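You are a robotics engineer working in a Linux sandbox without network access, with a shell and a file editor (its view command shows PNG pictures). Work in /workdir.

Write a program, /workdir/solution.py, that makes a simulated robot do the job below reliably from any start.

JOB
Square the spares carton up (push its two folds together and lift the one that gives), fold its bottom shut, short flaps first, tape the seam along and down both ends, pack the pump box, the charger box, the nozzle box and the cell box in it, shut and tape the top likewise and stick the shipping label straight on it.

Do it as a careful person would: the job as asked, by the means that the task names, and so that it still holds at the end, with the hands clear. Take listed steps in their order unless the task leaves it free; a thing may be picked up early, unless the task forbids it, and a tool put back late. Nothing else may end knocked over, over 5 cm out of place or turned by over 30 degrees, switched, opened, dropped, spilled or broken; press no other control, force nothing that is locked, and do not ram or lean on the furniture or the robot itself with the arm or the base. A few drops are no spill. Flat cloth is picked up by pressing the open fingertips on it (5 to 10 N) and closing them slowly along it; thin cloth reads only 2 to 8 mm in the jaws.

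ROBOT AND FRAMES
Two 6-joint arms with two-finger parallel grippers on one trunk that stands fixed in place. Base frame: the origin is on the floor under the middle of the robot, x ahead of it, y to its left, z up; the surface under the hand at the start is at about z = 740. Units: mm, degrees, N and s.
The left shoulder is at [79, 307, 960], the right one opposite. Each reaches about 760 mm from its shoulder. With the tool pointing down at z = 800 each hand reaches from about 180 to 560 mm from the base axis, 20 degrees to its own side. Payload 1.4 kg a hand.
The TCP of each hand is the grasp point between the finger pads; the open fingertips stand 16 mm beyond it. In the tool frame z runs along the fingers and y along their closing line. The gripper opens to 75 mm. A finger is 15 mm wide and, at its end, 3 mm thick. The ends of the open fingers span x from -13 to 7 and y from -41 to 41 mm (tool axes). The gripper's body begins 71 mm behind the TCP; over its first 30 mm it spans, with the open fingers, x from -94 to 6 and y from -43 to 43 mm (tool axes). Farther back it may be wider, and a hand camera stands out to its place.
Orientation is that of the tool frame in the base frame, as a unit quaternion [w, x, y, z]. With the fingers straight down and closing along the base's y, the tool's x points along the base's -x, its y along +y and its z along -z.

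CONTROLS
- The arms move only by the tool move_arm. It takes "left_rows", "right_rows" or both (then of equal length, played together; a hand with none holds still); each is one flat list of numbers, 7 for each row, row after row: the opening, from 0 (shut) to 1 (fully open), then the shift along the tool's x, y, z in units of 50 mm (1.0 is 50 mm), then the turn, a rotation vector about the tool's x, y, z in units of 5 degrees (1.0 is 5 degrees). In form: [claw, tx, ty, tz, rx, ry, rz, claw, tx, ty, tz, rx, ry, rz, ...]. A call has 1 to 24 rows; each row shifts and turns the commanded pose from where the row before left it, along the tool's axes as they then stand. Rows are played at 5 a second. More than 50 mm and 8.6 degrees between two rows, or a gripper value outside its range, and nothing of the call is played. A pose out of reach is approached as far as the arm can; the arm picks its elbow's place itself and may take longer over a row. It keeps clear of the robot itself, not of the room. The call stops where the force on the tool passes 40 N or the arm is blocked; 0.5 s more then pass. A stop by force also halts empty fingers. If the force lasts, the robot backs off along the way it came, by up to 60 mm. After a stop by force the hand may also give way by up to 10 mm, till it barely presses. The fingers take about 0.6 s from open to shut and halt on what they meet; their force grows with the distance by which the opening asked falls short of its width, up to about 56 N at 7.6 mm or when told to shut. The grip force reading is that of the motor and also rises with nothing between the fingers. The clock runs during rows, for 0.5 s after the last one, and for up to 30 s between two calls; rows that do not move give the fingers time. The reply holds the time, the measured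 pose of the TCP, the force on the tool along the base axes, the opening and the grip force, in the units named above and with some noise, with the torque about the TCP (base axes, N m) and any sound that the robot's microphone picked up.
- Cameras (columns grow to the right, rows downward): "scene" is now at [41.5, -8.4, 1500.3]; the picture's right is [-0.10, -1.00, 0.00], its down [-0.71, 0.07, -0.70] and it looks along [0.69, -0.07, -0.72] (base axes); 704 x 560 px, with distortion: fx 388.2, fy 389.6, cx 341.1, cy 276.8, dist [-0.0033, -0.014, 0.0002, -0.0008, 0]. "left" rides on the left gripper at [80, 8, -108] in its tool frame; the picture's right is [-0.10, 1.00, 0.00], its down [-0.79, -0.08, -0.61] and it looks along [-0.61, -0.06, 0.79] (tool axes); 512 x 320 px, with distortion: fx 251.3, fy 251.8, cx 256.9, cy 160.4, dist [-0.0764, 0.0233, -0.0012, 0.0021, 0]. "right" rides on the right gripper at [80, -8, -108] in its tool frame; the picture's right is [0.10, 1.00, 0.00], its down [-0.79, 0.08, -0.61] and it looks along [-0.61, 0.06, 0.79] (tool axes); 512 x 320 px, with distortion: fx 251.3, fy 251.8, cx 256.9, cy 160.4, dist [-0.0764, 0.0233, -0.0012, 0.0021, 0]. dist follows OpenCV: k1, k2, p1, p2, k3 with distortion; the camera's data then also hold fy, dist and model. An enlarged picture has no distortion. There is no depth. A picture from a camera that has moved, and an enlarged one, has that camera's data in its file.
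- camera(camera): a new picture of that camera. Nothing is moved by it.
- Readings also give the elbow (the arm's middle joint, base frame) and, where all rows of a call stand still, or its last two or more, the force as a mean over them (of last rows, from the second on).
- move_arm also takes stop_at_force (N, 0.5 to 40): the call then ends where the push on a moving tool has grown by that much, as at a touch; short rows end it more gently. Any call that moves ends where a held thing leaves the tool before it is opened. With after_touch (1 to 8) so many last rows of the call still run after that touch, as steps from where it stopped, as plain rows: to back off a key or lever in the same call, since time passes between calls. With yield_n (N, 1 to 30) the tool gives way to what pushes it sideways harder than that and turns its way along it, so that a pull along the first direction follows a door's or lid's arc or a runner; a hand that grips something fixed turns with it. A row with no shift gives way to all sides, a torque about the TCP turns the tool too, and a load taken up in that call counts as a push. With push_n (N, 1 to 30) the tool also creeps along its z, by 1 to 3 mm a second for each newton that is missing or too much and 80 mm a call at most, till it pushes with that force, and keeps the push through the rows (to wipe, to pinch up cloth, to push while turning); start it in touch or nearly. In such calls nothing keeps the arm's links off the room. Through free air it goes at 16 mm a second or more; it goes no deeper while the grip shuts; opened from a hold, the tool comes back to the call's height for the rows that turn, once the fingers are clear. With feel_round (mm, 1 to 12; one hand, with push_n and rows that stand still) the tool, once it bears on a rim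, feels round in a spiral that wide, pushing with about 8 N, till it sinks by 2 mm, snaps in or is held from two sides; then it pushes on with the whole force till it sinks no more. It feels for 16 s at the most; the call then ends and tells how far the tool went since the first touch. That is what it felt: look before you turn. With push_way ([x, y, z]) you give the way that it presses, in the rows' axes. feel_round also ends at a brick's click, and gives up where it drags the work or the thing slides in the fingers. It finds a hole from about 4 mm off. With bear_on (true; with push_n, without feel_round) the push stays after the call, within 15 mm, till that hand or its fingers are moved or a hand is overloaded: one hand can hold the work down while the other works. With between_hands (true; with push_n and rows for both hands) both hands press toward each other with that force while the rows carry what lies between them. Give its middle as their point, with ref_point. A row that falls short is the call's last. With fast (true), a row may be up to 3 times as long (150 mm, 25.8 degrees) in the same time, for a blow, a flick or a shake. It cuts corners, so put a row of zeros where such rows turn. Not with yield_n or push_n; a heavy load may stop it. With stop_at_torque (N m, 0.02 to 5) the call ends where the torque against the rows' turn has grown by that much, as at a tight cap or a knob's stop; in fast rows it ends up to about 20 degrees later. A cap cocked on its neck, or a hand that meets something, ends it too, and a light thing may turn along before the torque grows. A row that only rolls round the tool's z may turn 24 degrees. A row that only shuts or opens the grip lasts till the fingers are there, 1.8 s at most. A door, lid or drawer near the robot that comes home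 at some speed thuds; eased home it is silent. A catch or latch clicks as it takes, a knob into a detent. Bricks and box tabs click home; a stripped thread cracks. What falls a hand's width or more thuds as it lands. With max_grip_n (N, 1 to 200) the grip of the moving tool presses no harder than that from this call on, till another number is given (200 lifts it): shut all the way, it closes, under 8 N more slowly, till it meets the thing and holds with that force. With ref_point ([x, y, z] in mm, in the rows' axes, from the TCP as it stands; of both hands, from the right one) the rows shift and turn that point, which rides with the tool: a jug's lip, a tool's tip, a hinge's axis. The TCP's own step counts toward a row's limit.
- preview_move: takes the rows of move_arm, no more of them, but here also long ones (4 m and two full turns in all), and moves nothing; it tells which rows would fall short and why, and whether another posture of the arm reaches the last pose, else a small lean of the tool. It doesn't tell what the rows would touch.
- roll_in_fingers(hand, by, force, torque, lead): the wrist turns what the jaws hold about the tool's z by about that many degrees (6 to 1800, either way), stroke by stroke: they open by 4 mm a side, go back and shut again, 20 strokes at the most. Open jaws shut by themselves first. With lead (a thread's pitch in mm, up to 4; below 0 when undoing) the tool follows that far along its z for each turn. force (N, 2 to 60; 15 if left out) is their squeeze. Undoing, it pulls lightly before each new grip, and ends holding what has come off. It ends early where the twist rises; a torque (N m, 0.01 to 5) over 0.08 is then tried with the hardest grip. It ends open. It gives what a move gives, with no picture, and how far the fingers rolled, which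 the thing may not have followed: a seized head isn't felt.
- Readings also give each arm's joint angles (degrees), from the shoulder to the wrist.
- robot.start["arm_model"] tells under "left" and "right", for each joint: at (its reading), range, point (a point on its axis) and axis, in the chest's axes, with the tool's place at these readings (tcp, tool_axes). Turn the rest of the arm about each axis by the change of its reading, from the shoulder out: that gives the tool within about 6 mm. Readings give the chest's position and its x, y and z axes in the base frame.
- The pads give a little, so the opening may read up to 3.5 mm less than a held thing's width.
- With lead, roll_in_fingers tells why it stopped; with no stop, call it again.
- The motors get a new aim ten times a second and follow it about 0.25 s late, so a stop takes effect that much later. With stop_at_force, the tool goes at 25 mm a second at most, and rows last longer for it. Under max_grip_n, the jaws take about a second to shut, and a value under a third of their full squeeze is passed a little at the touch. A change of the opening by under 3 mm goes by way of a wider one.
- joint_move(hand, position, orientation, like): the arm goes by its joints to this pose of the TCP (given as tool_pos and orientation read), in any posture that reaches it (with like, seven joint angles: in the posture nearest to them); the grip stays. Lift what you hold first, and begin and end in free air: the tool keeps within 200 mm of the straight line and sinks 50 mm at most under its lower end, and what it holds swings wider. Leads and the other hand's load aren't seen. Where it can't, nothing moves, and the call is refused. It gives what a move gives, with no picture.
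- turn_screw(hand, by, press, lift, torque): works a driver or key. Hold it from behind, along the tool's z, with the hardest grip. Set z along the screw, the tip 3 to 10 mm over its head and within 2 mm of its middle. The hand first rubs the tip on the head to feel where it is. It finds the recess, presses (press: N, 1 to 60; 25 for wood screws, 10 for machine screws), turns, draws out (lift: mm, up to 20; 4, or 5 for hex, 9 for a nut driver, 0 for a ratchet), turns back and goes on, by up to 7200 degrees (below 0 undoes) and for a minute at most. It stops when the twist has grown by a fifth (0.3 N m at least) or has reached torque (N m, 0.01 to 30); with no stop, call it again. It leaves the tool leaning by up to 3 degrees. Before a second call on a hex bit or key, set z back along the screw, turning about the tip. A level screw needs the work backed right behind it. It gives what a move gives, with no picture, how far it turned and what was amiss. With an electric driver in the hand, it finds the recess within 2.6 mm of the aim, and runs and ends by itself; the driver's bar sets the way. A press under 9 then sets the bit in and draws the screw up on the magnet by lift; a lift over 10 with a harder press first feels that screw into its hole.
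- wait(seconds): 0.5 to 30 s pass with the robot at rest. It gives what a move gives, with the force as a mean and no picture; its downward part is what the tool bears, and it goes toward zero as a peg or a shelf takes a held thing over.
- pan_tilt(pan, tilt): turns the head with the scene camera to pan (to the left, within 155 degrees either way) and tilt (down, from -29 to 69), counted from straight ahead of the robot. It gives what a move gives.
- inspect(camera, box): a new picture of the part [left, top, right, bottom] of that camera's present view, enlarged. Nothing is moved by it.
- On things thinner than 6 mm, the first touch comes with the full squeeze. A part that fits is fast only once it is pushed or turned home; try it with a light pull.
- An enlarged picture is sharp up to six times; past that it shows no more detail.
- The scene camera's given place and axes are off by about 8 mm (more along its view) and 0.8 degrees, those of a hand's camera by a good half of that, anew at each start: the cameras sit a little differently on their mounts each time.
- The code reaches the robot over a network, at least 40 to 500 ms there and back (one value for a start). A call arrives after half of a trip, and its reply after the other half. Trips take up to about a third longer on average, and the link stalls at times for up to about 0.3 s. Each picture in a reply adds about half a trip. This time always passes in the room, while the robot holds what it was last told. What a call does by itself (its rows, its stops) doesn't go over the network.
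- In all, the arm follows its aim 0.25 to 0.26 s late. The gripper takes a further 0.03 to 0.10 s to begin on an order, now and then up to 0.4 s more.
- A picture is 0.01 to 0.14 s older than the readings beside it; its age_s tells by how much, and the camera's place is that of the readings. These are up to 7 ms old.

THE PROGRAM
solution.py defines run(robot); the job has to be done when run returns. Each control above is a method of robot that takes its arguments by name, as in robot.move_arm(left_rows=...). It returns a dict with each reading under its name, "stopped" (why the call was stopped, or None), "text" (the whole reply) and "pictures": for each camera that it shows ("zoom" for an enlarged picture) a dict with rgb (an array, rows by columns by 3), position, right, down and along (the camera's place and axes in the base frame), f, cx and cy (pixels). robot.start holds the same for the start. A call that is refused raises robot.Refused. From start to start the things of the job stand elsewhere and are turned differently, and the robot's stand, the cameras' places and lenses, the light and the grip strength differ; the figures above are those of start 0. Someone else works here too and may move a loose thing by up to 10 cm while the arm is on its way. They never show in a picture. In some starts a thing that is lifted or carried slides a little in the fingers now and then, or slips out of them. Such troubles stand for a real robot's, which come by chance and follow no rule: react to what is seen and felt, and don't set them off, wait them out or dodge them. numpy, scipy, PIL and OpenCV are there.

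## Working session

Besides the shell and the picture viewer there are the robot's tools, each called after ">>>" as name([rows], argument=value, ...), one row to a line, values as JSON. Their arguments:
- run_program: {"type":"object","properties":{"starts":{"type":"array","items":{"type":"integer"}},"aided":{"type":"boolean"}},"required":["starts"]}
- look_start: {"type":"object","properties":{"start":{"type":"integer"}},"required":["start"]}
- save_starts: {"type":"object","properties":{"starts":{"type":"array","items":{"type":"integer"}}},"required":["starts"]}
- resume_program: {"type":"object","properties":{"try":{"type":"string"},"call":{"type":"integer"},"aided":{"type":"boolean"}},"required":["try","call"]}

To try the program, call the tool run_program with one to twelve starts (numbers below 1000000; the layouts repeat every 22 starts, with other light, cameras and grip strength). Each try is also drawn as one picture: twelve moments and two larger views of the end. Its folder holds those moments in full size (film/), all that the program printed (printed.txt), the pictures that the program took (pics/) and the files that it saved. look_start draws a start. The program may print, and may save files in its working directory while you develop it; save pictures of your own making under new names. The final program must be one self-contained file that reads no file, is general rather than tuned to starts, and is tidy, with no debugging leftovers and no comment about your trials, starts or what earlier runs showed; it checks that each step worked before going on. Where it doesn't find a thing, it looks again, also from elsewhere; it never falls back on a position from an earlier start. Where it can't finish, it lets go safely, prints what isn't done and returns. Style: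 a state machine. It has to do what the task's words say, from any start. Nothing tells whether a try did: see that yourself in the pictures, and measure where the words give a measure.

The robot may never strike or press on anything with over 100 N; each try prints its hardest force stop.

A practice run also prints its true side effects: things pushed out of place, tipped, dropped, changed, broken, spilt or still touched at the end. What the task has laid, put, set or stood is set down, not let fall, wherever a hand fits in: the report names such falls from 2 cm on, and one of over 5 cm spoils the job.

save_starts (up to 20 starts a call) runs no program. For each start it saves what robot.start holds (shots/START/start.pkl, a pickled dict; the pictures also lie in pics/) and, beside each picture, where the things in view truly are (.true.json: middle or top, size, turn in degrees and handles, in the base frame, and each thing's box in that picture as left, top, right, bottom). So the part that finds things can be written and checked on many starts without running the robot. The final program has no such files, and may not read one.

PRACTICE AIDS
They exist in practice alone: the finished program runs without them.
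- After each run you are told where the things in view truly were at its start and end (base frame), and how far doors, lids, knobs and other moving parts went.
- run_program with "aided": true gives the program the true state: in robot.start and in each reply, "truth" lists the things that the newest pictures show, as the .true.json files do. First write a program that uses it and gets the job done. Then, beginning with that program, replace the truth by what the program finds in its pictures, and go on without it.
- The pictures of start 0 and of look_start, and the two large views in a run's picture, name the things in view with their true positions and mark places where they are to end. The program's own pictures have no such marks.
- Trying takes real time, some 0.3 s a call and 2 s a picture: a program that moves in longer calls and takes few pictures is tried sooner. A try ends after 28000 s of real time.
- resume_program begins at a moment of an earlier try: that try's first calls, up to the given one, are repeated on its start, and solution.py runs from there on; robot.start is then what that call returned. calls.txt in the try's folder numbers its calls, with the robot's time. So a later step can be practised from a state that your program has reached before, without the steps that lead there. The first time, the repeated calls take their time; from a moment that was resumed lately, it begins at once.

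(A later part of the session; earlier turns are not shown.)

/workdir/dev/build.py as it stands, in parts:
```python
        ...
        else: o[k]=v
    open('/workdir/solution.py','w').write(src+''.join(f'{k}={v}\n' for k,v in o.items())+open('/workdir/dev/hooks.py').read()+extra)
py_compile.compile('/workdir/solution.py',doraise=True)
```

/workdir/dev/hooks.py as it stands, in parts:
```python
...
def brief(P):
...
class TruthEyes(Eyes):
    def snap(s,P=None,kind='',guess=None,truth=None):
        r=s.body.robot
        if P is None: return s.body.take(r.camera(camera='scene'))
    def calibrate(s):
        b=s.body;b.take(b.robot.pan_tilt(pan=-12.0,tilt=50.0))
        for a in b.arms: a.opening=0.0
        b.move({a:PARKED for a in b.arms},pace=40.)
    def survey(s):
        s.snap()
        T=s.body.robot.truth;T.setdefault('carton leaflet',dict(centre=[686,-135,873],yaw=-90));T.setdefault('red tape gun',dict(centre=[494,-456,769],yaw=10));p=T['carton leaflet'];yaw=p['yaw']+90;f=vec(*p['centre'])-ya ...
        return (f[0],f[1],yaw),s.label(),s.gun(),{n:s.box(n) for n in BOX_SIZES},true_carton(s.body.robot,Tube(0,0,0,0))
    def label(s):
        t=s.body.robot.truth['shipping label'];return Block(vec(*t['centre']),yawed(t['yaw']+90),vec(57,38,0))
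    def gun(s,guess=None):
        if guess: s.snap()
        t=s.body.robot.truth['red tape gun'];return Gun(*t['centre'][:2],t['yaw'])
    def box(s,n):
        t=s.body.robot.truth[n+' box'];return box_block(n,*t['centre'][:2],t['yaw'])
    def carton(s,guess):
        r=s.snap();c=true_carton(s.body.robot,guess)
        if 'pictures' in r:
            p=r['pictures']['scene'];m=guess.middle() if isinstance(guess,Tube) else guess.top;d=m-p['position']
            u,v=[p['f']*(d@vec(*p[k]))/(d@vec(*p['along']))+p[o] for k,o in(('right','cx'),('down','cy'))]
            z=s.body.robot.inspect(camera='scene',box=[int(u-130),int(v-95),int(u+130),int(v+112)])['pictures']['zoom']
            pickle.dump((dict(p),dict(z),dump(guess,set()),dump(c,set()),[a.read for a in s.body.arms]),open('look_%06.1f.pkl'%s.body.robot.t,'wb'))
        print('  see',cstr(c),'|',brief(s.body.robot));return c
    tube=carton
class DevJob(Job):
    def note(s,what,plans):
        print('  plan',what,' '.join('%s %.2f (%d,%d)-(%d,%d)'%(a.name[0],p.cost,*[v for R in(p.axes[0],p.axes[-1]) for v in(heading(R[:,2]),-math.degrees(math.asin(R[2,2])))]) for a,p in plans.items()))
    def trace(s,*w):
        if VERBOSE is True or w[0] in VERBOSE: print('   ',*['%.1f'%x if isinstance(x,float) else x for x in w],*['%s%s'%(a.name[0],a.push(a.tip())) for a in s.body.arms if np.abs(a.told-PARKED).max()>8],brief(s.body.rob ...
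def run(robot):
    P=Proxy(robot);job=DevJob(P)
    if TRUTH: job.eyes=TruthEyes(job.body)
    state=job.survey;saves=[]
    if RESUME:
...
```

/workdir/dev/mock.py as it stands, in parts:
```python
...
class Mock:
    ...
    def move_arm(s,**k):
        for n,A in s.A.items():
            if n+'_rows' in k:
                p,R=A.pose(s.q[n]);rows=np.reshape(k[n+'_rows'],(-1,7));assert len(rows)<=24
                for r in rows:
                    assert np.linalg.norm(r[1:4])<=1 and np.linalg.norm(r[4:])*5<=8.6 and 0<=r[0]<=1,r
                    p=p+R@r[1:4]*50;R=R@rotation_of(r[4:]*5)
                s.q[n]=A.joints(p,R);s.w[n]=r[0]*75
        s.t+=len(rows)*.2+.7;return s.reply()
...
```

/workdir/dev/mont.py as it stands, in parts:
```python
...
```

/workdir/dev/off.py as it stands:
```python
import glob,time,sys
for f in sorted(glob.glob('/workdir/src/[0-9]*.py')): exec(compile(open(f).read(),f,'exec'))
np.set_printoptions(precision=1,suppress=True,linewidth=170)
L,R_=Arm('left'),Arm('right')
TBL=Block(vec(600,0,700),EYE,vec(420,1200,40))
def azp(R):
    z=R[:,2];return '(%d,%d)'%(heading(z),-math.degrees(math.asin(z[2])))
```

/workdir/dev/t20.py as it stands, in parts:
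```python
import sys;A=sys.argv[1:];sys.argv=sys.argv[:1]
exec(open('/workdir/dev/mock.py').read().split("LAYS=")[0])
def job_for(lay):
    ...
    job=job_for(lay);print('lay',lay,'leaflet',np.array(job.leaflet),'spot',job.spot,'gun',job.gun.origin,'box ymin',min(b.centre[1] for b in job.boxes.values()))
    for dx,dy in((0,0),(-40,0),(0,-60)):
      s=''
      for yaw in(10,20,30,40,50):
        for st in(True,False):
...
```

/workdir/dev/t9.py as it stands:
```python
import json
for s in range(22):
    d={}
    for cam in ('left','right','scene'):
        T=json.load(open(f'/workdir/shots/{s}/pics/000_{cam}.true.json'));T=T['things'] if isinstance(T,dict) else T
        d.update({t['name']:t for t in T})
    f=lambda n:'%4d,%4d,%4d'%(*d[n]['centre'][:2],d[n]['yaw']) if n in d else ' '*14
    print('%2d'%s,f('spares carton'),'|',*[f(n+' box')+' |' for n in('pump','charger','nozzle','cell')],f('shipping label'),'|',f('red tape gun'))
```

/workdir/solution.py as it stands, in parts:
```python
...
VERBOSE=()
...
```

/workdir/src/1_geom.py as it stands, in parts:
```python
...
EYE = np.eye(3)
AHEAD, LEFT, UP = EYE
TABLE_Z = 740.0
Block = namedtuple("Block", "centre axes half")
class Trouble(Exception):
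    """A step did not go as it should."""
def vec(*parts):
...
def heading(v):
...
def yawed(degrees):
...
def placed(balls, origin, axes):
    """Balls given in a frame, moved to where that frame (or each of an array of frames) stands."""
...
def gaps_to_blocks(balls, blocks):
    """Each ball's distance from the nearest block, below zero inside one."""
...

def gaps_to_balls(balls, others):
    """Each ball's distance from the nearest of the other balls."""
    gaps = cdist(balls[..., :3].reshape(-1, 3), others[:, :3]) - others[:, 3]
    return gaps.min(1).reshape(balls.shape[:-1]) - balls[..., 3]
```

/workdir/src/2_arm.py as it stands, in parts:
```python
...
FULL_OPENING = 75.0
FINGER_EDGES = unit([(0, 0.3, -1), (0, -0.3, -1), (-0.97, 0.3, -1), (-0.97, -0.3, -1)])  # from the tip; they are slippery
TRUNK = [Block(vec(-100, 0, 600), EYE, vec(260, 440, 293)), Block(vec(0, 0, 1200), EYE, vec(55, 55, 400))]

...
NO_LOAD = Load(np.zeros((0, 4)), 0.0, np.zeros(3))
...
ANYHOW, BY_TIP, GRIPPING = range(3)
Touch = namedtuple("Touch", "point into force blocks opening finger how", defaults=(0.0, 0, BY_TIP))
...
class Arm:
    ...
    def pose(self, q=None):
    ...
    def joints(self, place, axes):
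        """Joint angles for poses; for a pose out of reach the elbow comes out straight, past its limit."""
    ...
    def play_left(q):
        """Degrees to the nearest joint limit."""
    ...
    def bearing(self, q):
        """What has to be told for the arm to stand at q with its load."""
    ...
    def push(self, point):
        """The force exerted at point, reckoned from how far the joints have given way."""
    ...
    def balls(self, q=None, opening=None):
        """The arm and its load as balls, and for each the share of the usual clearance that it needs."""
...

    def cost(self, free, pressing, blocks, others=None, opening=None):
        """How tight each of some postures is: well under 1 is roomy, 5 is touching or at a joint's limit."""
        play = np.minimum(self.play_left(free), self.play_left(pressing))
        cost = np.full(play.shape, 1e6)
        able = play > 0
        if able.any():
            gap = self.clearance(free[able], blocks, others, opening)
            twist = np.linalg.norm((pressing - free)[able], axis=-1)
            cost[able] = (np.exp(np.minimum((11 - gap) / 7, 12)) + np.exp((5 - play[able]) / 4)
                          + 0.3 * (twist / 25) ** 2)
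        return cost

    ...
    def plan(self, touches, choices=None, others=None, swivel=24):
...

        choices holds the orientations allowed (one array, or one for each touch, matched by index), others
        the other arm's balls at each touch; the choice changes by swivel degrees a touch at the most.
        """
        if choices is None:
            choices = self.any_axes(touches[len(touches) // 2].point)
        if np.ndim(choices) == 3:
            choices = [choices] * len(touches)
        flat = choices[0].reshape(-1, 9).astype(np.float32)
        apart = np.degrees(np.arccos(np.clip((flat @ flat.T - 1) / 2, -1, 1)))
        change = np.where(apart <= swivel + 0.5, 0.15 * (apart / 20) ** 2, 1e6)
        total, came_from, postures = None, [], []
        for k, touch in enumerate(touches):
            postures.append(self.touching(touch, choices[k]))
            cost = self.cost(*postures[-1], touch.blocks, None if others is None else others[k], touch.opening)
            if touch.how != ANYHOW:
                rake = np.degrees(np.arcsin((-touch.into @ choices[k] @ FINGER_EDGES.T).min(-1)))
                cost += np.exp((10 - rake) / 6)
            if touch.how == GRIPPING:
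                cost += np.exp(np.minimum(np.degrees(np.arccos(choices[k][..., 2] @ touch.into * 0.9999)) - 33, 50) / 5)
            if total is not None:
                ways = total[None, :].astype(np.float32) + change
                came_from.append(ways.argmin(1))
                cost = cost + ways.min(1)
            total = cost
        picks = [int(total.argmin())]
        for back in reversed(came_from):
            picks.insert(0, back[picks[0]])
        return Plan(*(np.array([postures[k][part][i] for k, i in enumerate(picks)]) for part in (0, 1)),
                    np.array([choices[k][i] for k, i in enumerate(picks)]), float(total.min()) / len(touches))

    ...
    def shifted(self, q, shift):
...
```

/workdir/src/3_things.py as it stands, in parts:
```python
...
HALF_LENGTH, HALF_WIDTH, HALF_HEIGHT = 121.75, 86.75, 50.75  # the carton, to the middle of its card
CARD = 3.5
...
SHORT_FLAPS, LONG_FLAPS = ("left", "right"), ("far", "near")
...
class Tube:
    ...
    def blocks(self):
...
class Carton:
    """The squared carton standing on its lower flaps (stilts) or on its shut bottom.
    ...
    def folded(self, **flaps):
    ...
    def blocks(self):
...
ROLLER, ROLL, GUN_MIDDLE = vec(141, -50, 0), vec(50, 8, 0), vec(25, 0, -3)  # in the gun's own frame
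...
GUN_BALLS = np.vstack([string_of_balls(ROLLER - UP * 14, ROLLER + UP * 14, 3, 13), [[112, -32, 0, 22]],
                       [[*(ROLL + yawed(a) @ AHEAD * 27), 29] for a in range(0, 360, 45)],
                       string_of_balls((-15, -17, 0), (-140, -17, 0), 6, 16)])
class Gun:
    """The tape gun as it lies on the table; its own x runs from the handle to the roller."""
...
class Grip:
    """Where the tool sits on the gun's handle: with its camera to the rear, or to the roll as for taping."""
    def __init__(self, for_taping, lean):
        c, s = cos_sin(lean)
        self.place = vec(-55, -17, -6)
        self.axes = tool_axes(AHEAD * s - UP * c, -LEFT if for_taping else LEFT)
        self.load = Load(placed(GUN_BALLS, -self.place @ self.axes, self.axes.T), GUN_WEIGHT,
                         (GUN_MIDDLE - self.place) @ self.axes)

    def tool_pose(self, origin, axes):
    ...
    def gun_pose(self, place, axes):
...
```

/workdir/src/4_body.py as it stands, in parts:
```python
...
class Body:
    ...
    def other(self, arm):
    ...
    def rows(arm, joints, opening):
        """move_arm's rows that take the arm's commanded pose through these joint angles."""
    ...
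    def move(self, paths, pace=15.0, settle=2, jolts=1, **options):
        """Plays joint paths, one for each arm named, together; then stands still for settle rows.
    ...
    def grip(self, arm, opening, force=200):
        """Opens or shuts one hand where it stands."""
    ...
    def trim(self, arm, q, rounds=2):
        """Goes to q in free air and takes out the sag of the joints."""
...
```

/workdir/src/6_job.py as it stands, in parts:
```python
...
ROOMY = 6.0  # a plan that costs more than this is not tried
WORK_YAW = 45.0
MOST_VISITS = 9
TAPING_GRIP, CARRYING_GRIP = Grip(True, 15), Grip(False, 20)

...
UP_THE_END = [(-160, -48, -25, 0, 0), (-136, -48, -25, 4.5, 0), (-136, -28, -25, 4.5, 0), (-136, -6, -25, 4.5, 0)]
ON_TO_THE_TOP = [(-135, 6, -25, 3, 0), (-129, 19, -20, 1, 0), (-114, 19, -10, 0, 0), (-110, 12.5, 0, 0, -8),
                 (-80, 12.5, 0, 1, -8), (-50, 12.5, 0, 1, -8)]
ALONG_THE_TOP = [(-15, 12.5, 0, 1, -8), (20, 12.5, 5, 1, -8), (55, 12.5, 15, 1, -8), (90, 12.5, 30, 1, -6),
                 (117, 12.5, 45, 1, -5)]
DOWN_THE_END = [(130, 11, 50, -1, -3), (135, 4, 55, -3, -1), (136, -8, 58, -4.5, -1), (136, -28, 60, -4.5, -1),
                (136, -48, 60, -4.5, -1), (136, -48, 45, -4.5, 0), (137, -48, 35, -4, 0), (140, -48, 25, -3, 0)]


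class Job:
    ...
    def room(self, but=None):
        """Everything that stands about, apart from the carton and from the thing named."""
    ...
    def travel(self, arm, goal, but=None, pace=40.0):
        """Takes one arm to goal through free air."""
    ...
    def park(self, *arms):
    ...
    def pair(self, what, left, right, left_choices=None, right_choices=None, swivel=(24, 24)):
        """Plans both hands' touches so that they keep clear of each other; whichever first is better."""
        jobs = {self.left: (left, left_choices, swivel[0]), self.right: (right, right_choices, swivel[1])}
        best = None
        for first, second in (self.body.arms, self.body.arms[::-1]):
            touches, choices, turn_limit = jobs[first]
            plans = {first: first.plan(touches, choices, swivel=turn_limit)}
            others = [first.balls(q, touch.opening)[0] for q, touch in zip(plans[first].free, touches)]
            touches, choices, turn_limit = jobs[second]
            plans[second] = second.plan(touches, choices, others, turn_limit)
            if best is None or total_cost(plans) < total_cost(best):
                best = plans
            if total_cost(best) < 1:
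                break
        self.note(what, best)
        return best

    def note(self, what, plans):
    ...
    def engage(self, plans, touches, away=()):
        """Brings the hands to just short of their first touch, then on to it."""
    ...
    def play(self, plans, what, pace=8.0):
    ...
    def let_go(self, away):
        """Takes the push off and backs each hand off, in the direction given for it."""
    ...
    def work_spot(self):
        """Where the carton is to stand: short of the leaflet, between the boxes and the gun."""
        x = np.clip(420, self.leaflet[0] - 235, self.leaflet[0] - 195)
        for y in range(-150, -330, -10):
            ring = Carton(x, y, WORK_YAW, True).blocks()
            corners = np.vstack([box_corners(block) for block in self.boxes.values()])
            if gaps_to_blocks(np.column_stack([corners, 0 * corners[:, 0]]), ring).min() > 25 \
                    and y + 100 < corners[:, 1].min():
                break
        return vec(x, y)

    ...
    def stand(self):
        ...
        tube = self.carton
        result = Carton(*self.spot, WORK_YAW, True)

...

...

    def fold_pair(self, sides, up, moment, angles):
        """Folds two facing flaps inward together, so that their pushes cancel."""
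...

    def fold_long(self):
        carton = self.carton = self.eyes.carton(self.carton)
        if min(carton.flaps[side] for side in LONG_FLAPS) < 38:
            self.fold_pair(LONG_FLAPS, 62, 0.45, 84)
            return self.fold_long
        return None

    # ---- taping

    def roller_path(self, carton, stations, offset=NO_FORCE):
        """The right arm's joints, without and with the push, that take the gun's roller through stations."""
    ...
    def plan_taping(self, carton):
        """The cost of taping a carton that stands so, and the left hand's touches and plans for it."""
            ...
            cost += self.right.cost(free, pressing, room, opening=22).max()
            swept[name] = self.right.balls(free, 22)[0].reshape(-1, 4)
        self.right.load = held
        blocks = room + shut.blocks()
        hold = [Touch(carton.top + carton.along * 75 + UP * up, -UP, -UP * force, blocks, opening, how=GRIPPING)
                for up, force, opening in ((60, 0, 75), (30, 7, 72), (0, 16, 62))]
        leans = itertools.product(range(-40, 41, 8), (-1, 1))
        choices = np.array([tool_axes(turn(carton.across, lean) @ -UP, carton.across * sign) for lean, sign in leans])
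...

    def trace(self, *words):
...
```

```bash
cd /workdir; export OMP_NUM_THREADS=1 OPENBLAS_NUM_THREADS=1; cat > /tmp/b.py <<'E'
import sys;sys.argv=sys.argv[:1]
exec(open('/workdir/dev/t20.py').read().split("if __name__")[0])
job=job_for(18);A=job.right;A.load=TAPING_GRIP.load
for C,yaw in(((398,-150),40),((440,-150),40),((420,-230),40)):
    c=Carton(*C,yaw,True);S=UP_THE_END[:2]+ON_TO_THE_TOP[3:4]+ALONG_THE_TOP[1::3]+DOWN_THE_END[2::2];f,p=job.roller_path(c,S);print(C,yaw)
    for s,q in zip(S,f):
        B,need=A.balls(q,22)
        print(s[:3],q,'play %.0f'%A.play_left(q),'room %.0f deck %.0f pole %.0f'%tuple((gaps_to_blocks(B,b)/need).min() for b in(job.room('gun'),TRUNK[:1],TRUNK[1:])),A.pose(q)[0])
E
python3 /tmp/b.py
```

```text
(398, -150) 40
(-160, -48, -25) [-22.7  29.6  79.9  14.6  24.7  -5.9] play 23 room 54 deck 257 pole 294 [ 577.9 -355.1 1044.9]
(-136, -48, -25) [-21.3  24.6  87.8  10.1  25.9  -4.1] play 24 room 67 deck 265 pole 276 [ 562.5 -336.7 1044.9]
(-110, 12.5, 0) [ -9.2  -3.2 100.7  14.8  43.1 -16.7] play 41 room 135 deck 289 pole 204 [ 494.5 -255.7 1137.8]
(20, 12.5, 5) [ 16.8 -24.3 117.8  12.5  69.  -11.1] play 57 room 189 deck 207 pole 194 [ 399.9 -142.9 1139.9]
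(117, 12.5, 45) [ 81.9 -12.2 123.3  -4.  141.4 -32.5] play 37 room 189 deck 147 pole 6 [ 253.3   31.8 1103.7]
(136, -8, 58) [ 90.2   2.4 125.7 -21.1 152.  -43.8] play 26 room 168 deck 123 pole -38 [ 219.6   72.  1053.1]
(136, -48, 60) [ 90.9   9.1 130.8 -33.4 153.  -46. ] play 25 room 128 deck 79 pole -41 [ 216.7   75.4 1007.8]
(137, -48, 35) [ 78.6 -13.9 132.1 -10.5 135.9 -23. ] play 42 room 128 deck 116 pole 23 [ 259.6   24.2 1060.7]
(440, -150) 40
(-160, -48, -25) [-20.9  39.2  65.2  17.6  26.2  -3.5] play 24 room 16 deck 240 pole 318 [ 619.9 -355.1 1044.9]
(-136, -48, -25) [-19.5  33.5  74.8  12.3  27.4  -1.9] play 25 room 27 deck 251 pole 299 [ 604.5 -336.7 1044.9]
(-110, 12.5, 0) [ -8.1   5.8  91.6  14.5  44.  -16.1] play 42 room 95 deck 288 pole 215 [ 536.5 -255.7 1137.8]
(20, 12.5, 5) [ 14.3 -15.4 112.    9.7  66.5 -11.8] play 63 room 180 deck 248 pole 197 [ 441.9 -142.9 1139.9]
(117, 12.5, 45) [ 73.8 -10.3 122.5  -7.5 133.6 -35.8] play 44 room 189 deck 173 pole 32 [ 295.3   31.8 1103.7]
(136, -8, 58) [ 83.    3.1 125.9 -25.1 145.  -47.5] play 33 room 168 deck 126 pole -5 [ 261.6   72.  1053.1]
(136, -48, 60) [ 83.8   9.9 131.  -37.5 146.1 -49.7] play 32 room 128 deck 83 pole -8 [ 258.7   75.4 1007.8]
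(137, -48, 35) [ 70.2 -11.3 130.7 -13.9 127.9 -26.2] play 44 room 128 deck 128 pole 47 [ 301.6   24.2 1060.7]
(420, -230) 40
(-160, -48, -25) [-30.   48.4  46.2  41.2  19.1 -18.4] play 17 room 75 deck 216 pole 361 [ 599.9 -435.1 1044.9]
(-136, -48, -25) [-29.   40.2  60.9  32.9  19.8 -16.4] play 18 room 74 deck 235 pole 336 [ 584.5 -416.7 1044.9]
(-110, 12.5, 0) [-21.    7.   88.3  23.7  32.3 -25.1] play 30 room 117 deck 287 pole 227 [ 516.5 -335.7 1137.8]
(20, 12.5, 5) [ -3.1 -21.1 114.9  15.9  49.9 -18.1] play 48 room 189 deck 228 pole 199 [ 421.9 -222.9 1139.9]
(117, 12.5, 45) [ 72.9 -30.1 135.2  -0.7 132.7 -36.1] play 40 room 189 deck 168 pole 44 [ 275.3  -48.2 1103.7]
(136, -8, 58) [ 85.3 -15.8 142.2 -21.6 147.3 -46.5] play 31 room 168 deck 123 pole -10 [ 241.6   -8.  1053.1]
(136, -48, 60) [ 86.3  -7.8 148.8 -36.6 148.5 -48.5] play 26 room 128 deck 79 pole -14 [ 238.7   -4.6 1007.8]
(137, -48, 35) [ 67.8 -32.2 143.6  -6.2 125.6 -27. ] play 31 room 128 deck 121 pole 64 [ 281.6  -55.8 1060.7]
```

```bash
cd /workdir; cat > dev/x_pole.py <<'E'
def pole(s):
    b=s.body;A=s.right;P=b.robot
    for q0 in (vec(50,2,126,-21,140,-44),vec(50,-16,142,-21,140,-44),vec(50,-30,135,0,133,-36)):
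        b.move({A:q0},pace=40)
        J=np.array([q0+vec(k*2.5,0,0,0,0,0) for k in range(1,23)])
        r=P.preview_move(right_rows=b.rows(A,J,0).ravel().tolist());print(q0,r['text'][:330])
    b.move({A:vec(0,-20,120,0,90,0)},pace=40)
    b.move({s.left:vec(20,0,100,-10,5,0)},pace=40);P.camera(camera='left')
    b.move({s.left:vec(60,0,100,-10,10,-90)},pace=40);P.camera(camera='left')
DevJob.square=lambda s:pole(s)
E
python3 dev/build.py x=x_pole.py
```

```text
(no output)
```

>>> run_program(starts=[18], aided=true)

```text
start 18: the program ran to its end; ended at 29 s after 18 calls; force stops 0; side effects: none; picture: runs/051_start18/film.png
truly, at the start (base frame, mm): spares carton middle [425.0, -50.0, 742.0], turned -90.0 degrees; pump box middle [311.0, 191.0, 757.0], turned 59.0 degrees; spares carton inside top [380.0, -50.0, 828.0], turned -90.0 degrees; charger box middle [534.0, 256.0, 757.0], turned 55.0 degrees; nozzle box middle [419.0, 256.0, 754.0], turned 120.0 degrees; cell box middle [472.0, 149.0, 751.0], turned -112.0 degrees; shipping label middle [665.0, 160.0, 815.0], turned -90.0 degrees; spares carton front bottom flap middle [331.0, -50.0, 742.0], turned to 0.0 degrees (shut 90.0, open 0.0); spares carton left bottom flap middle [335.0, -15.0, 749.0], turned to 0.0 degrees (shut 90.0, open 0.0); spares carton back bottom flap middle [331.0, -220.0, 752.0], turned to 0.0 degrees (shut 90.0, open 0.0); spares carton left wall middle [425.0, -15.0, 749.0], turned to 2.0 degrees (shut 90.0, open 0.0); spares carton back wall middle [425.0, -220.0, 752.0], turned to 178.0 degrees (shut 90.0, open 0.0); spares carton front top flap middle [519.0, -50.0, 742.0], turned to 0.0 degrees (shut 90.0, open 0.0); spares carton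 left top flap middle [515.0, -15.0, 749.0], turned to 0.0 degrees (shut 90.0, open 0.0); spares carton back top flap middle [519.0, -220.0, 752.0], turned to 0.0 degrees (shut 90.0, open 0.0); folded teal t-shirt middle [307.0, 496.0, 769.0], turned -89.0 degrees
truly, at the end (base frame, mm): pump box middle [311.0, 191.0, 757.0], turned 59.0 degrees; shipping label middle [665.0, 160.0, 815.0], turned -90.0 degrees; spares carton back wall middle [425.0, -220.0, 752.0], turned to 178.0 degrees (shut 90.0, open 0.0); spares carton back top flap middle [519.0, -220.0, 752.0], turned to 0.0 degrees (shut 90.0, open 0.0); red tape gun middle [494.0, -456.0, 769.0], turned 10.0 degrees; carton leaflet middle [689.0, -135.0, 873.0], turned -90.0 degrees
truly, parts that move: spares carton front bottom flap turns from 90 (shut) to 0 (open) degrees: 0 at the start, 0 to 0 on the way, 0 at the end; spares carton left bottom flap turns from 90 (shut) to 0 (open) degrees: 0 at the start, 0 to 0 on the way, 0 at the end; spares carton back bottom flap turns from 90 (shut) to 0 (open) degrees: 0 at the start, 0 to 0 on the way, 0 at the end; spares carton left wall turns from 90 (shut) to 0 (open) degrees: 2 at the start, 2 to 2 on the way, 2 at the end; spares carton back wall turns from 90 (shut) to 0 (open) degrees: 178 at the start, 178 to 178 on the way, 178 at the end; spares carton front top flap turns from 90 (shut) to 0 (open) degrees: 0 at the start, 0 to 0 on the way, 0 at the end; spares carton left top flap turns from 90 (shut) to 0 (open) degrees: 0 at the start, 0 to 0 on the way, 0 at the end; spares carton back top flap turns from 90 (shut) to 0 (open) degrees: 0 at the start, 0 to 0 on the way, 0 at the end
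== survey t 0.0
== <lambda> t 8.1
[ 50.   2. 126. -21. 140. -44.] right hand would fall short: row 19, 20, 21, 22 (row 19: the arm would meet the robot's body; short by 4.0 mm and 0.0 degrees; no clear posture reaches the last pose from here; it does with the tool turned by [-18.0, 17.0, 16.0] degrees about the base axes)
[ 50. -16. 142. -21. 140. -44.] right hand would fall short: row 21, 22 (row 21: the arm would meet the robot's body; short by 8.0 mm and 1.0 degrees; no clear posture reaches the last pose from here; it does with the tool turned by [-9.0, 8.0, 8.0] degrees about the base axes)
[ 50. -30. 135.   0. 133. -36.] every row is in reach
```

```bash
cd /workdir; cat > /tmp/b.py <<'E'
exec(open('/workdir/dev/off.py').read())
for q in(vec(96,2,126,-21,140,-44),vec(101,-16,142,-21,140,-44),vec(105,-30,135,0,133,-36)):
    B,n=R_.balls(q,0);print([round(float(gaps_to_blocks(B,[Block(vec(x-30,0,1200),EYE,vec(30,30,400))]).min())) for x in(0,15,30)],B[gaps_to_blocks(B,[Block(vec(-30,0,1200),EYE,vec(30,30,400))]).argmin()])
E
python3 /tmp/b.py; ls runs/051_start18/pics; python3 dev/mont.py 2 500 runs/051_start18/pics/*left.png
```

```text
[-10, -25, -38] [  25.5   28.2 1098.6   36. ]
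[-11, -14, -17] [  11.9  -52.4 1099.2   36. ]
[-15, -30, -35] [  -5.2   -4.8 1152.    10. ]
000_left.json
000_left.png
000_right.json
000_right.png
000_scene.json
000_scene.png
007_scene.json
007_scene.png
020_left.json
020_left.png
022_left.json
022_left.png
```

View /tmp/m.png

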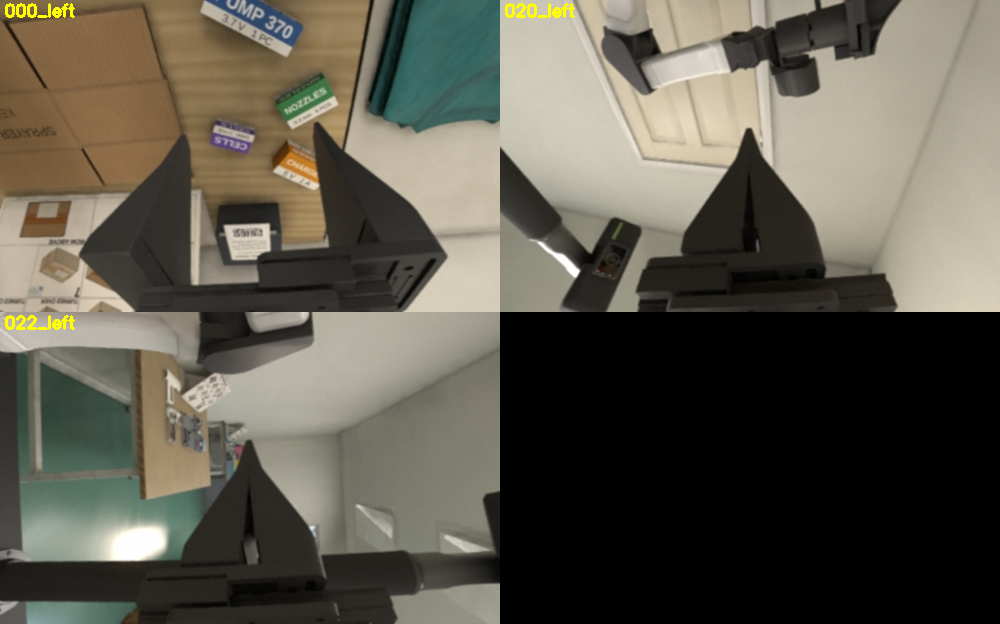

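```bash
cd /workdir; python3 - <<'E'
p='src/2_arm.py';s=open(p).read()
s=s.replace("TRUNK = [Block(vec(-100, 0, 600), EYE, vec(260, 440, 293)), Block(vec(0, 0, 1200), EYE, vec(55, 55, 400))]",
"TRUNK = [Block(vec(-100, 0, 600), EYE, vec(260, 440, 293)), Block(vec(-35, 0, 1200), EYE, vec(30, 35, 310)),\n         Block(vec(10, 0, 1490), EYE, vec(55, 70, 50))]")
s=s.replace("def cost(self, free, pressing, blocks, others=None, opening=None):","def cost(self, free, pressing, blocks, others=None, opening=None, wanted=True):")
s=s.replace("        able = play > 0\n","        able = (play > 0) & wanted\n")
a=s.index("            cost = self.cost(*postures[-1]");b=s.index("            if total is not None:")
s=s[:a]+'''            cost = np.zeros(len(choices[k]))
            if touch.how != ANYHOW:
                rake = np.degrees(np.arcsin((-touch.into @ choices[k] @ FINGER_EDGES.T).min(-1)))
                cost += np.exp((10 - rake) / 6)
            if touch.how == GRIPPING:
                slant = np.degrees(np.arccos(choices[k][..., 2] @ touch.into * 0.9999))
                cost += np.exp(np.minimum(slant - 33, 50) / 5)
            cost += self.cost(*postures[-1], touch.blocks, None if others is None else others[k], touch.opening,
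                              cost < 8)
'''+s[b:]
s=s.replace("""        flat = choices[0].reshape(-1, 9).astype(np.float32)
        apart = np.degrees(np.arccos(np.clip((flat @ flat.T - 1) / 2, -1, 1)))
        change = np.where(apart <= swivel + 0.5, 0.15 * (apart / 20) ** 2, 1e6)
        total, came_from, postures = None, [], []
""","""        flat = choices[0].reshape(-1, 9)
        total, came_from, postures = None, [], []
""")
s=s.replace("""                ways = total[None, :].astype(np.float32) + change
                came_from.append(ways.argmin(1))
""","""                best = np.argsort(total)[:300]
                apart = np.degrees(np.arccos(np.clip((flat @ flat[best].T - 1) / 2, -1, 1)))
                ways = total[best] + np.where(apart <= swivel + 0.5, 0.15 * (apart / 20) ** 2, 1e6)
                came_from.append(best[ways.argmin(1)])
""")
open(p,'w').write(s)
p='src/1_geom.py';s=open(p).read()
s=s.replace("def gaps_to_balls(",'''def thinned(balls):
    """Fewer balls that fill about the same room."""
    balls = balls.reshape(-1, 4)
    balls = balls[np.argsort(-balls[:, 3])]
    return balls[np.unique((balls[:, :3] // 24).astype(int), axis=0, return_index=True)[1]] + vec(0, 0, 0, 4)


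def gaps_to_balls(''')
s=s.replace("""    gaps = cdist(balls[..., :3].reshape(-1, 3), others[:, :3]) - others[:, 3]
    return gaps.min(1).reshape(balls.shape[:-1]) - balls[..., 3]
""","""    points = balls[..., :3].reshape(-1, 3)
    gaps = [(cdist(points[k:k + 2000], others[:, :3]) - others[:, 3]).min(1) for k in range(0, len(points), 2000)]
    return np.concatenate(gaps).reshape(balls.shape[:-1]) - balls[..., 3]
""")
open(p,'w').write(s)
p='src/6_job.py';s=open(p).read()
s=s.replace("self.right.balls(free, 22)[0].reshape(-1, 4)","thinned(self.right.balls(free, 22)[0])")
s=s.replace("others = [first.balls(q, touch.opening)[0] for","others = [thinned(first.balls(q, touch.opening)[0]) for")
open(p,'w').write(s)
E
python3 dev/build.py; sed -i 's/for dx,dy in((0,0),(-40,0),(0,-60)):/for dx,dy in((0,0),(0,-50)):/; s/for yaw in(10,20,30,40,50):/for yaw in(22,30,38):/' dev/t20.py; export OMP_NUM_THREADS=1 OPENBLAS_NUM_THREADS=1; time (python3 dev/t20.py 18 0 > /tmp/o1 & python3 dev/t20.py 4 8 >/tmp/o2; wait); cat /tmp/o1 /tmp/o2; python3 dev/t9.py 2>/dev/null | cut -c1-150 | head -24
```

```text
lay 18 leaflet [ 593. -135.    0.] spot [ 398. -150.] gun [ 494. -456.  769.] box ymin 149.0
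0 0  0.2/0.2/99.0 0.9/0.1/17.6 | 0.1/0.2/3.5 8.1/0.1/0.5 | 0.3/0.2/0.5 10.1/0.1/0.3 |
0 -50  0.2/0.9/33.7 0.8/0.2/6.7 | 0.1/0.9/1.0 8.2/0.2/0.3 | 0.2/0.9/0.4 10.1/0.2/0.4 |
lay 0 leaflet [ 643. -335.    0.] spot [ 420. -260.] gun [ 544. -656.  769.] box ymin -76.0
0 0  0.1/99.0/9.5 0.2/1.6/6.0 | 0.2/4.4/0.6 0.9/1.1/0.4 | 1.0/4.5/0.6 6.3/1.1/0.6 |
0 -50  0.2/99.0/4.0 0.2/99.0/2.6 | 0.6/99.0/0.7 1.1/4.9/0.5 | 99.0/99.0/0.5 99.0/99.0/0.4 |
lay 4 leaflet [ 539.  -224.3   -1. ] spot [ 344. -180.] gun [ 454. -535.  769.] box ymin 27.0
0 0  0.6/0.2/9.4 10.5/0.0/0.8 | 2.7/0.2/0.4 10.4/0.0/0.4 | 99.0/0.2/0.4 99.0/0.0/0.3 |
0 -50  0.6/0.9/2.2 10.5/0.2/0.6 | 2.2/0.9/0.2 10.5/0.2/0.4 | 99.0/0.9/0.4 99.0/0.2/0.4 |
lay 8 leaflet [ 648. -315.    0.] spot [ 420. -250.] gun [ 533. -680.  769.] box ymin -60.0
0 0  0.1/4.2/12.0 0.2/0.9/7.7 | 0.2/4.1/0.6 0.9/0.9/0.4 | 0.2/4.1/0.3 6.2/0.9/0.2 |
0 -50  0.2/99.0/5.0 0.2/4.2/2.9 | 0.2/99.0/0.6 1.0/4.2/0.5 | 99.0/99.0/0.4 8.1/4.2/0.3 |
 0  475,-250, -90 |  453,  39, 179 |  632,  42,-110 |  601, -76,-162 |  438, -69,  41 |  715, -40, -90 |               
 1  366, -72, -78 |  389, 134,  94 |  487, 114,-169 |  482, 202, 139 |  303, 222, 156 |  683, 115, -83 |               
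 2  475,-200, -90 |  365,  12, -88 |  526, -37,-163 |  481,  88,  75 |  428, -34, -80 |  715,  10, -90 |               
 3  475,-200, -90 |  365,  12, -88 |  609,  28,  12 |  499,  85, 136 |  581, 108, 103 |  715,  10, -90 |               
 4  346,-161, -79 |  272,  39, -68 |  419, 122, -94 |  417,  27,  23 |  304, 132,   8 |  610, 112,-112 |               
 5  476,-155, -78 |  446,  77,-155 |  613,  42,-143 |  620, 143,-100 |  541, 159, -22 |  789, 113, -88 |               
 6  518,-122, -94 |  439,  80,  39 |  633, 194, -26 |  587,  93,  65 |  483, 203,  35 |  745, 181, -97 |               
 7  485,-156, -90 |  362, 126, -85 |  546, 121, 160 |  429,  11, 168 |  443, 107, 118 |  703, 136,-119 |               
 8  404,-274, -86 |  347, -13,  74 |  539, -60, -71 |  573,  29, 173 |  432, -56,  47 |  731,  32, -89 |               
 9                |  515, -22,  -8 |  648, -14,  31 |  414,  59, -49 |  587,  92,-128 |  773,  66, -94 |               
10                |  433, 227,-172 |  617, 149, 107 |  447,  84, -84 |  374,  46,  -9 |  708, 193, -88 |               
11  446, -67, -93 |  380, 151, -86 |  372, 266, 177 |  568, 101,  37 |  487, 194, -74 |  677, 198, -91 |               
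12  497, -66, -93 |  363, 169, -81 |  581, 155, 156 |  454, 225,  50 |  429, 115, -75 |  714, 208, -80 |               
13  475,-150, -90 |  458,  46,-168 |  600, 108, -92 |  491, 140,-174 |  398, 154, 172 |  715,  60, -90 |               
14                |  415,  69, -79 |  602,  46, 127 |  491,  30,  74 |  488, 152,  69 |  715,  60, -90 |               
15  475,-200, -90 |  365,  12, -88 |  568, 108,  78 |  623,   2, -68 |  437,  34, 118 |  715,  10, -90 |               
16  475,-200, -90 |  369,  65,  38 |  505, 108,  38 |  580, -51,   1 |  604,  51,-140 |  715,  10, -90 |               
17  328,-101, -90 |  280, 138,-121 |  456,  62, 167 |  468, 203, 171 |  380, 177,  54 |  609, 188, -85 |               
18  425, -50, -90 |  311, 191,  59 |  534, 256,  55 |  419, 256, 120 |  472, 149,-112 |  665, 160, -90 |               
19  425,-200, -90 |  318, 107, 148 |  556, -24,-179 |  468,  -1, -90 |  390,  12, -95 |  665,  10, -90 |               
20  476,-236, -88 |  367, -11, -69 |  395,  98, -12 |  549,  91, 108 |  529, -37,-131 |  654,  93, -99 |               
21  525,-100, -90 |  388, 175, -94 |  671, 106,-120 |  568, 151,  22 |  504,  62, 119 |  765, 110, -90 |               
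real	0m18.123s
user	0m29.604s
sys	0m4.498s
```

```bash
cd /workdir; python3 - <<'E'
p='src/3_things.py';s=open(p).read()
s=s.replace("self.place = vec(-55, -17, -6)","self.place = vec(-55 if for_taping else -70, -17, -6)")
open(p,'w').write(s)
p='src/6_job.py';s=open(p).read()
s=s.replace("WORK_YAW = 45.0\n","CARRY_YAW, TAPING_YAW = 8.0, 31.0  # how the carton is turned for lifting it, and for taping it\n")
s=s.replace("ring = Carton(x, y, WORK_YAW, True).blocks()","ring = Carton(x, y, TAPING_YAW, True).blocks()")
s=s.replace("result = Carton(*self.spot, WORK_YAW, True)","result = Carton(*self.spot, CARRY_YAW, True)")
s=s.replace("TAPING_GRIP, CARRYING_GRIP = Grip(True, 15), Grip(False, 20)","TAPING_GRIP, CARRYING_GRIPS = Grip(True, 15), [Grip(False, lean) for lean in (10, 22, 34)]")
s=s.replace("""(136, -8, 58, -4.5, -1), (136, -28, 60, -4.5, -1),
                (136, -48, 60, -4.5, -1),""","""(136, -8, 53, -4.5, -1), (136, -28, 53, -4.5, -1),
                (136, -48, 53, -4.5, -1),""").replace("(135, 4, 55, -3, -1)","(135, 4, 52, -3, -1)")
s=s.replace("-UP * force, blocks, opening, how=GRIPPING)","-UP * force, blocks, opening)")
s=s.replace("leans = itertools.product(range(-40, 41, 8), (-1, 1))","leans = itertools.product(range(-56, 57, 7), (-1, 1))")
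s=s.replace("""        if min(carton.flaps[side] for side in LONG_FLAPS) < 38:
            self.fold_pair(LONG_FLAPS, 62, 0.45, 84)
            return self.fold_long
        return None
""","""        if abs(carton.yaw - TAPING_YAW) > 6:
            self.swivel_carton(TAPING_YAW)
            return self.fold_long
        if min(carton.flaps[side] for side in LONG_FLAPS) < 38:
            self.fold_pair(LONG_FLAPS, 62, 0.45, 84)
            return self.fold_long
        return self.fetch_gun

    def swivel_carton(self, yaw):
        \"\"\"Turns the carton on the table by pushing its end walls near opposite corners.\"\"\"
        carton, room, touches = self.carton, self.room(), {self.left: [], self.right: []}
        shift = carton.along[:2] * np.clip((self.spot - carton.centre[:2]) @ carton.along[:2], -50, 50)
        for share in np.linspace(0, 1, 4):
            moved = carton.moved(*(carton.centre[:2] + shift * share), carton.yaw + (yaw - carton.yaw) * share)
            for arm in touches:
                into = -moved.along * arm.side
                point = moved.centre - into * (HALF_LENGTH + CARD / 2) + UP * 22
                point -= moved.across * arm.side * math.copysign(52, yaw - carton.yaw)
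                touches[arm].append(Touch(point, into, into * 0.3, room + moved.blocks()))
        plans = self.pair("swivel", touches[self.left], touches[self.right])
        self.engage(plans, touches)
        self.play(plans, "swivel")
        self.carton = moved
        self.let_go({arm: moved.along * arm.side for arm in plans})
        self.park()
""")
s=s.replace("""    # ---- taping
""",'''    # ---- the tape gun

    def gun_joints(self, gun, grip):
        return self.right.joints(*grip.tool_pose(gun.origin, gun.axes))

    def gun_cost(self, gun, grip):
        """How tight it is to take or lay the gun there with that grip."""
        q = self.gun_joints(gun, grip)
        both = np.array([q, self.right.shifted(q, UP * 60)])
        return self.right.cost(both, both, self.room("gun") + self.carton.blocks(), opening=55).max()

    def gun_rest(self):
        """A place near its own where the gun lies so that the hand can take it either way round."""
        home, room, options = self.gun_home, self.room("gun")[1:], []
        roll = home.origin + home.axes @ ROLL
        for dx, dy, yaw in itertools.product(range(-120, 21, 20), range(-20, 81, 25), range(30, 101, 10)):
            gun = Gun(*(roll + vec(dx, dy, 0) - yawed(yaw) @ ROLL)[:2], yaw)
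            balls = placed(GUN_BALLS, gun.origin, gun.axes)
            gap = min(gaps_to_blocks(balls, room).min(), gaps_to_balls(balls, vec(*self.spot, TABLE_Z, 200)[None]).min())
            cost = self.gun_cost(gun, TAPING_GRIP) + math.exp(min(10, (15 - gap) / 15))
            options.append((cost + abs(yaw - home.yaw) / 400 - dx / 1000, gun))
        return min(options, key=lambda option: option[0])[1]

    def take_gun(self, grip):
        arm, q = self.right, self.gun_joints(self.gun, grip)
        arm.opening = arm.width = 55.0
        self.travel(arm, arm.shifted(q, UP * 60))
        self.body.trim(arm, q)
        self.body.grip(arm, 0.0)
        if not 18 < arm.width < 26:
            self.body.grip(arm, 55.0)
            raise Trouble("the gun's handle is not between the fingers")
        self.gun, self.grip, arm.load = None, grip, grip.load
        self.body.move({arm: arm.bearing(arm.shifted(q, UP * 25))}, pace=8.0)

    def lay_gun(self, gun):
        arm, q = self.right, self.gun_joints(gun, self.grip)
        self.travel(arm, arm.shifted(q, UP * 25))
        self.body.move({arm: [arm.bearing(q), q]}, pace=5.0)
        self.gun, self.grip, arm.load = gun, None, NO_LOAD
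        self.body.grip(arm, 55.0)
        self.body.move({arm: arm.shifted(q, UP * 60)})

    def move_gun(self, goal):
        """Lifts the gun a little and lays it elsewhere."""
        if self.grip is None:
            self.take_gun(min(CARRYING_GRIPS, key=lambda g: self.gun_cost(self.gun, g) + self.gun_cost(goal, g)))
        self.lay_gun(goal)
        self.park()

    def fetch_gun(self):
        """Takes the gun with the hand's camera toward the roll; it is turned first if the wrist can't do that."""
        if self.grip is TAPING_GRIP:
            return self.tape
        if self.grip is None:
            self.gun = self.eyes.gun(self.gun)
            if self.gun_cost(self.gun, TAPING_GRIP) < 1.5:
                self.take_gun(TAPING_GRIP)
                return self.tape
        self.move_gun(self.gun_rest())
        return self.fetch_gun

    def tape(self):
        """The left hand holds the flaps shut while the roller goes up one end, along the seam and down the other."""
        left, right, body = self.left, self.right, self.body
        self.park(left)
        carton = self.carton = self.eyes.carton(self.carton)
        _, steps = self.plan_taping(carton)
        self.note("tape", {left: steps["hold"][1]})
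        self.note("anchor", {left: steps["anchor"][1]})
        touches, hold = steps["hold"]
        self.engage({left: hold}, {left: touches})
        for q, touch in zip(hold.pressing, touches):
            left.opening = touch.opening
            body.move({left: q}, pace=8.0)
        carton = self.carton = self.eyes.carton(carton.folded(far=90, near=90))
        if min(carton.flaps[side] for side in LONG_FLAPS) < 78:
            raise Trouble("the long flaps are not held shut")
        first = self.roller_path(carton, UP_THE_END[:1])[0][0]
        self.travel(right, first)
        body.trim(right, first)
        offset = right.pose(right.told)[0] - right.pose(right.bearing(first))[0]
        offset += carton.across * ((carton.top - self.eyes.roller()) @ carton.across)

        def roll(stations):
            for q in right.bearing(self.roller_path(carton, stations, offset)[1]):
                body.sounds = ""
                body.move({right: q}, pace=8.0, settle=1)
                self.trace("roll")

        roll(UP_THE_END + ON_TO_THE_TOP)
        left.opening = FULL_OPENING
        self.let_go({left: UP})
        touches, anchor = steps["anchor"]
        self.engage({left: anchor}, {left: touches})
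        self.play({left: anchor}, "anchor")
        roll(ALONG_THE_TOP + DOWN_THE_END + OFF_THE_END)
        self.let_go({left: UP})
        return self.put_gun_down

    def put_gun_down(self):
        self.park(self.left)
        self.lay_gun(self.gun_rest())
        self.park()
        return None

''')
s=s.replace("""(140, -48, 25, -3, 0)]
""","""(140, -48, 25, -3, 0)]
OFF_THE_END = [(150, -44, 30, 0, 0), (170, 0, 30, 0, 0), (160, 60, 20, 0, 0)]
""")
s=s.replace("""            for q in right.bearing(self.roller_path(carton, stations, offset)[1]):
""","""            free, pressing = self.roller_path(carton, stations, offset)
            for q in right.bearing(free) + pressing - free:
""")
open(p,'w').write(s)
p='dev/hooks.py';s=open(p).read()
s=s.replace("    tube=carton\nclass DevJob","""    tube=carton
    def roller(s):
        s.snap();A=s.body.right;o,G=TAPING_GRIP.gun_pose(*A.pose());t=s.body.robot.truth['red tape gun'];d=vec(*t['centre'])-o
        print('  gun true-read',d,t.get('tilt'),t.get('yaw'),heading(G[:,0]),math.degrees(math.acos(G[2,2])));return o+G@ROLLER+d*196/55*0+d
class DevJob""")
s=s.replace("""    def trace(s,*w):
""","""    def trace(s,*w):
        if w[0]=='roll':
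            if VERBOSE is not True and 'roll' not in VERBOSE: return
            A=s.right;o,G=TAPING_GRIP.gun_pose(*A.pose());ro=o+G@ROLLER;c=s.carton;t=s.body.robot.truth['red tape gun']
            print('    roll',(ro-c.top)@c.axes,'t %.0f'%math.degrees(math.atan2(-G[:,0]@c.along,-G[2,0])),'F',A.push(ro)@c.axes,'d',(vec(*t['centre'])-o)@c.axes if t['at']==s.body.robot.t else '','w',A.width,s.body.sounds[:30],brief(s.body.robot));return
""")
open(p,'w').write(s)
p='dev/mock.py';s=open(p).read()
s=s.replace("    tube=carton\n","    tube=carton\n    def roller(s): o,G=TAPING_GRIP.gun_pose(*s.body.right.pose());return o+G@ROLLER\n")
s=s.replace("s.w[n]=r[0]*75","s.w[n]=r[0]*75 if r[0] or A.pose(s.q[n])[0][2]>800 and s.w[n]!=22 or s.w[n]<5 else 22")
open(p,'w').write(s)
E
python3 dev/build.py; python3 dev/mock.py 18 2>&1 | tail -22; python3 dev/mock.py 0 4 8 17 21 6
```

```text
  plan pop l 0.20 (-57,63)-(-57,63) r 0.21 (38,53)-(38,53)
  plan raise r 0.02 (1,44)-(-21,40) l 2.42 (-44,29)-(-44,29)
  plan square l 0.81 (-67,16)-(-89,11) r 0.05 (70,21)-(78,33)
  plan carry l 0.27 (-68,11)-(-86,6) r 0.41 (85,20)-(78,15)
  plan fold l 0.06 (-82,8)-(-87,53) r 0.13 (64,27)-(87,55)
  plan crease l 0.09 (-45,54)-(-45,54)
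  plan crease r 0.09 (61,54)-(61,54)
  plan swivel l 0.02 (-90,16)-(-90,16) r 0.04 (78,29)-(78,29)
  plan fold l 0.11 (-96,21)-(-48,59) r 0.08 (34,19)-(68,39)
  plan tape l 0.02 (-59,62)-(-59,62)
  plan anchor l 1.96 (-106,21)-(-106,21)
18 [ 398. -150.] 567s 217calls 9cpu 
0 [ 420. -280.] 601s 224calls 12cpu pop:0.3/0.3 raise:0.0/2.5 square:0.5/0.1 carry:0.1/3.8 fold:0.1/0.2 crease:0.1 crease:0.1 swivel:0.0/0.3 fold:0.4/0.0 tape:0.1 anchor:0.5
4 [ 344. -160.] 576s 223calls 20cpu pop:1.0/1.2 raise:0.0/4.5 square:1.2/0.1 carry:2.1/0.9 fold:0.1/0.1 crease:0.1 crease:0.1 swivel:0.1/0.0 fold:0.1/0.0 tape:0.0 anchor:0.5
8 [ 420. -270.] 600s 225calls 9cpu pop:0.2/0.3 raise:0.0/2.9 square:0.7/0.1 carry:0.1/5.0 fold:0.1/0.2 crease:0.1 crease:0.1 swivel:0.0/0.3 fold:0.4/0.0 tape:0.1 anchor:0.5
21 [ 458. -150.] 52s 22calls 2cpu pop:0.2/0.8 raise:0.0/11.1 TROUBLE raise_walls no room for the hands
6 [ 443. -150.] 502s 191calls 9cpu pop:0.2/0.9 raise:0.0/3.4 square:0.5/0.1 carry:0.1/0.4 fold:0.1/0.1 crease:0.1 crease:0.1 swivel:0.0/0.1 fold:0.2/0.0 tape:0.0 anchor:8.5 TROUBLE tape no room for the hands
17 [ 338.1 -150. ] 565s 216calls 16cpu pop:0.2/0.3 raise:2.0/0.2 square:0.7/0.0 carry:3.1/0.5 fold:0.1/0.1 crease:0.1 crease:0.1 swivel:0.1/0.0 fold:0.1/0.0 tape:0.0 anchor:0.5
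```

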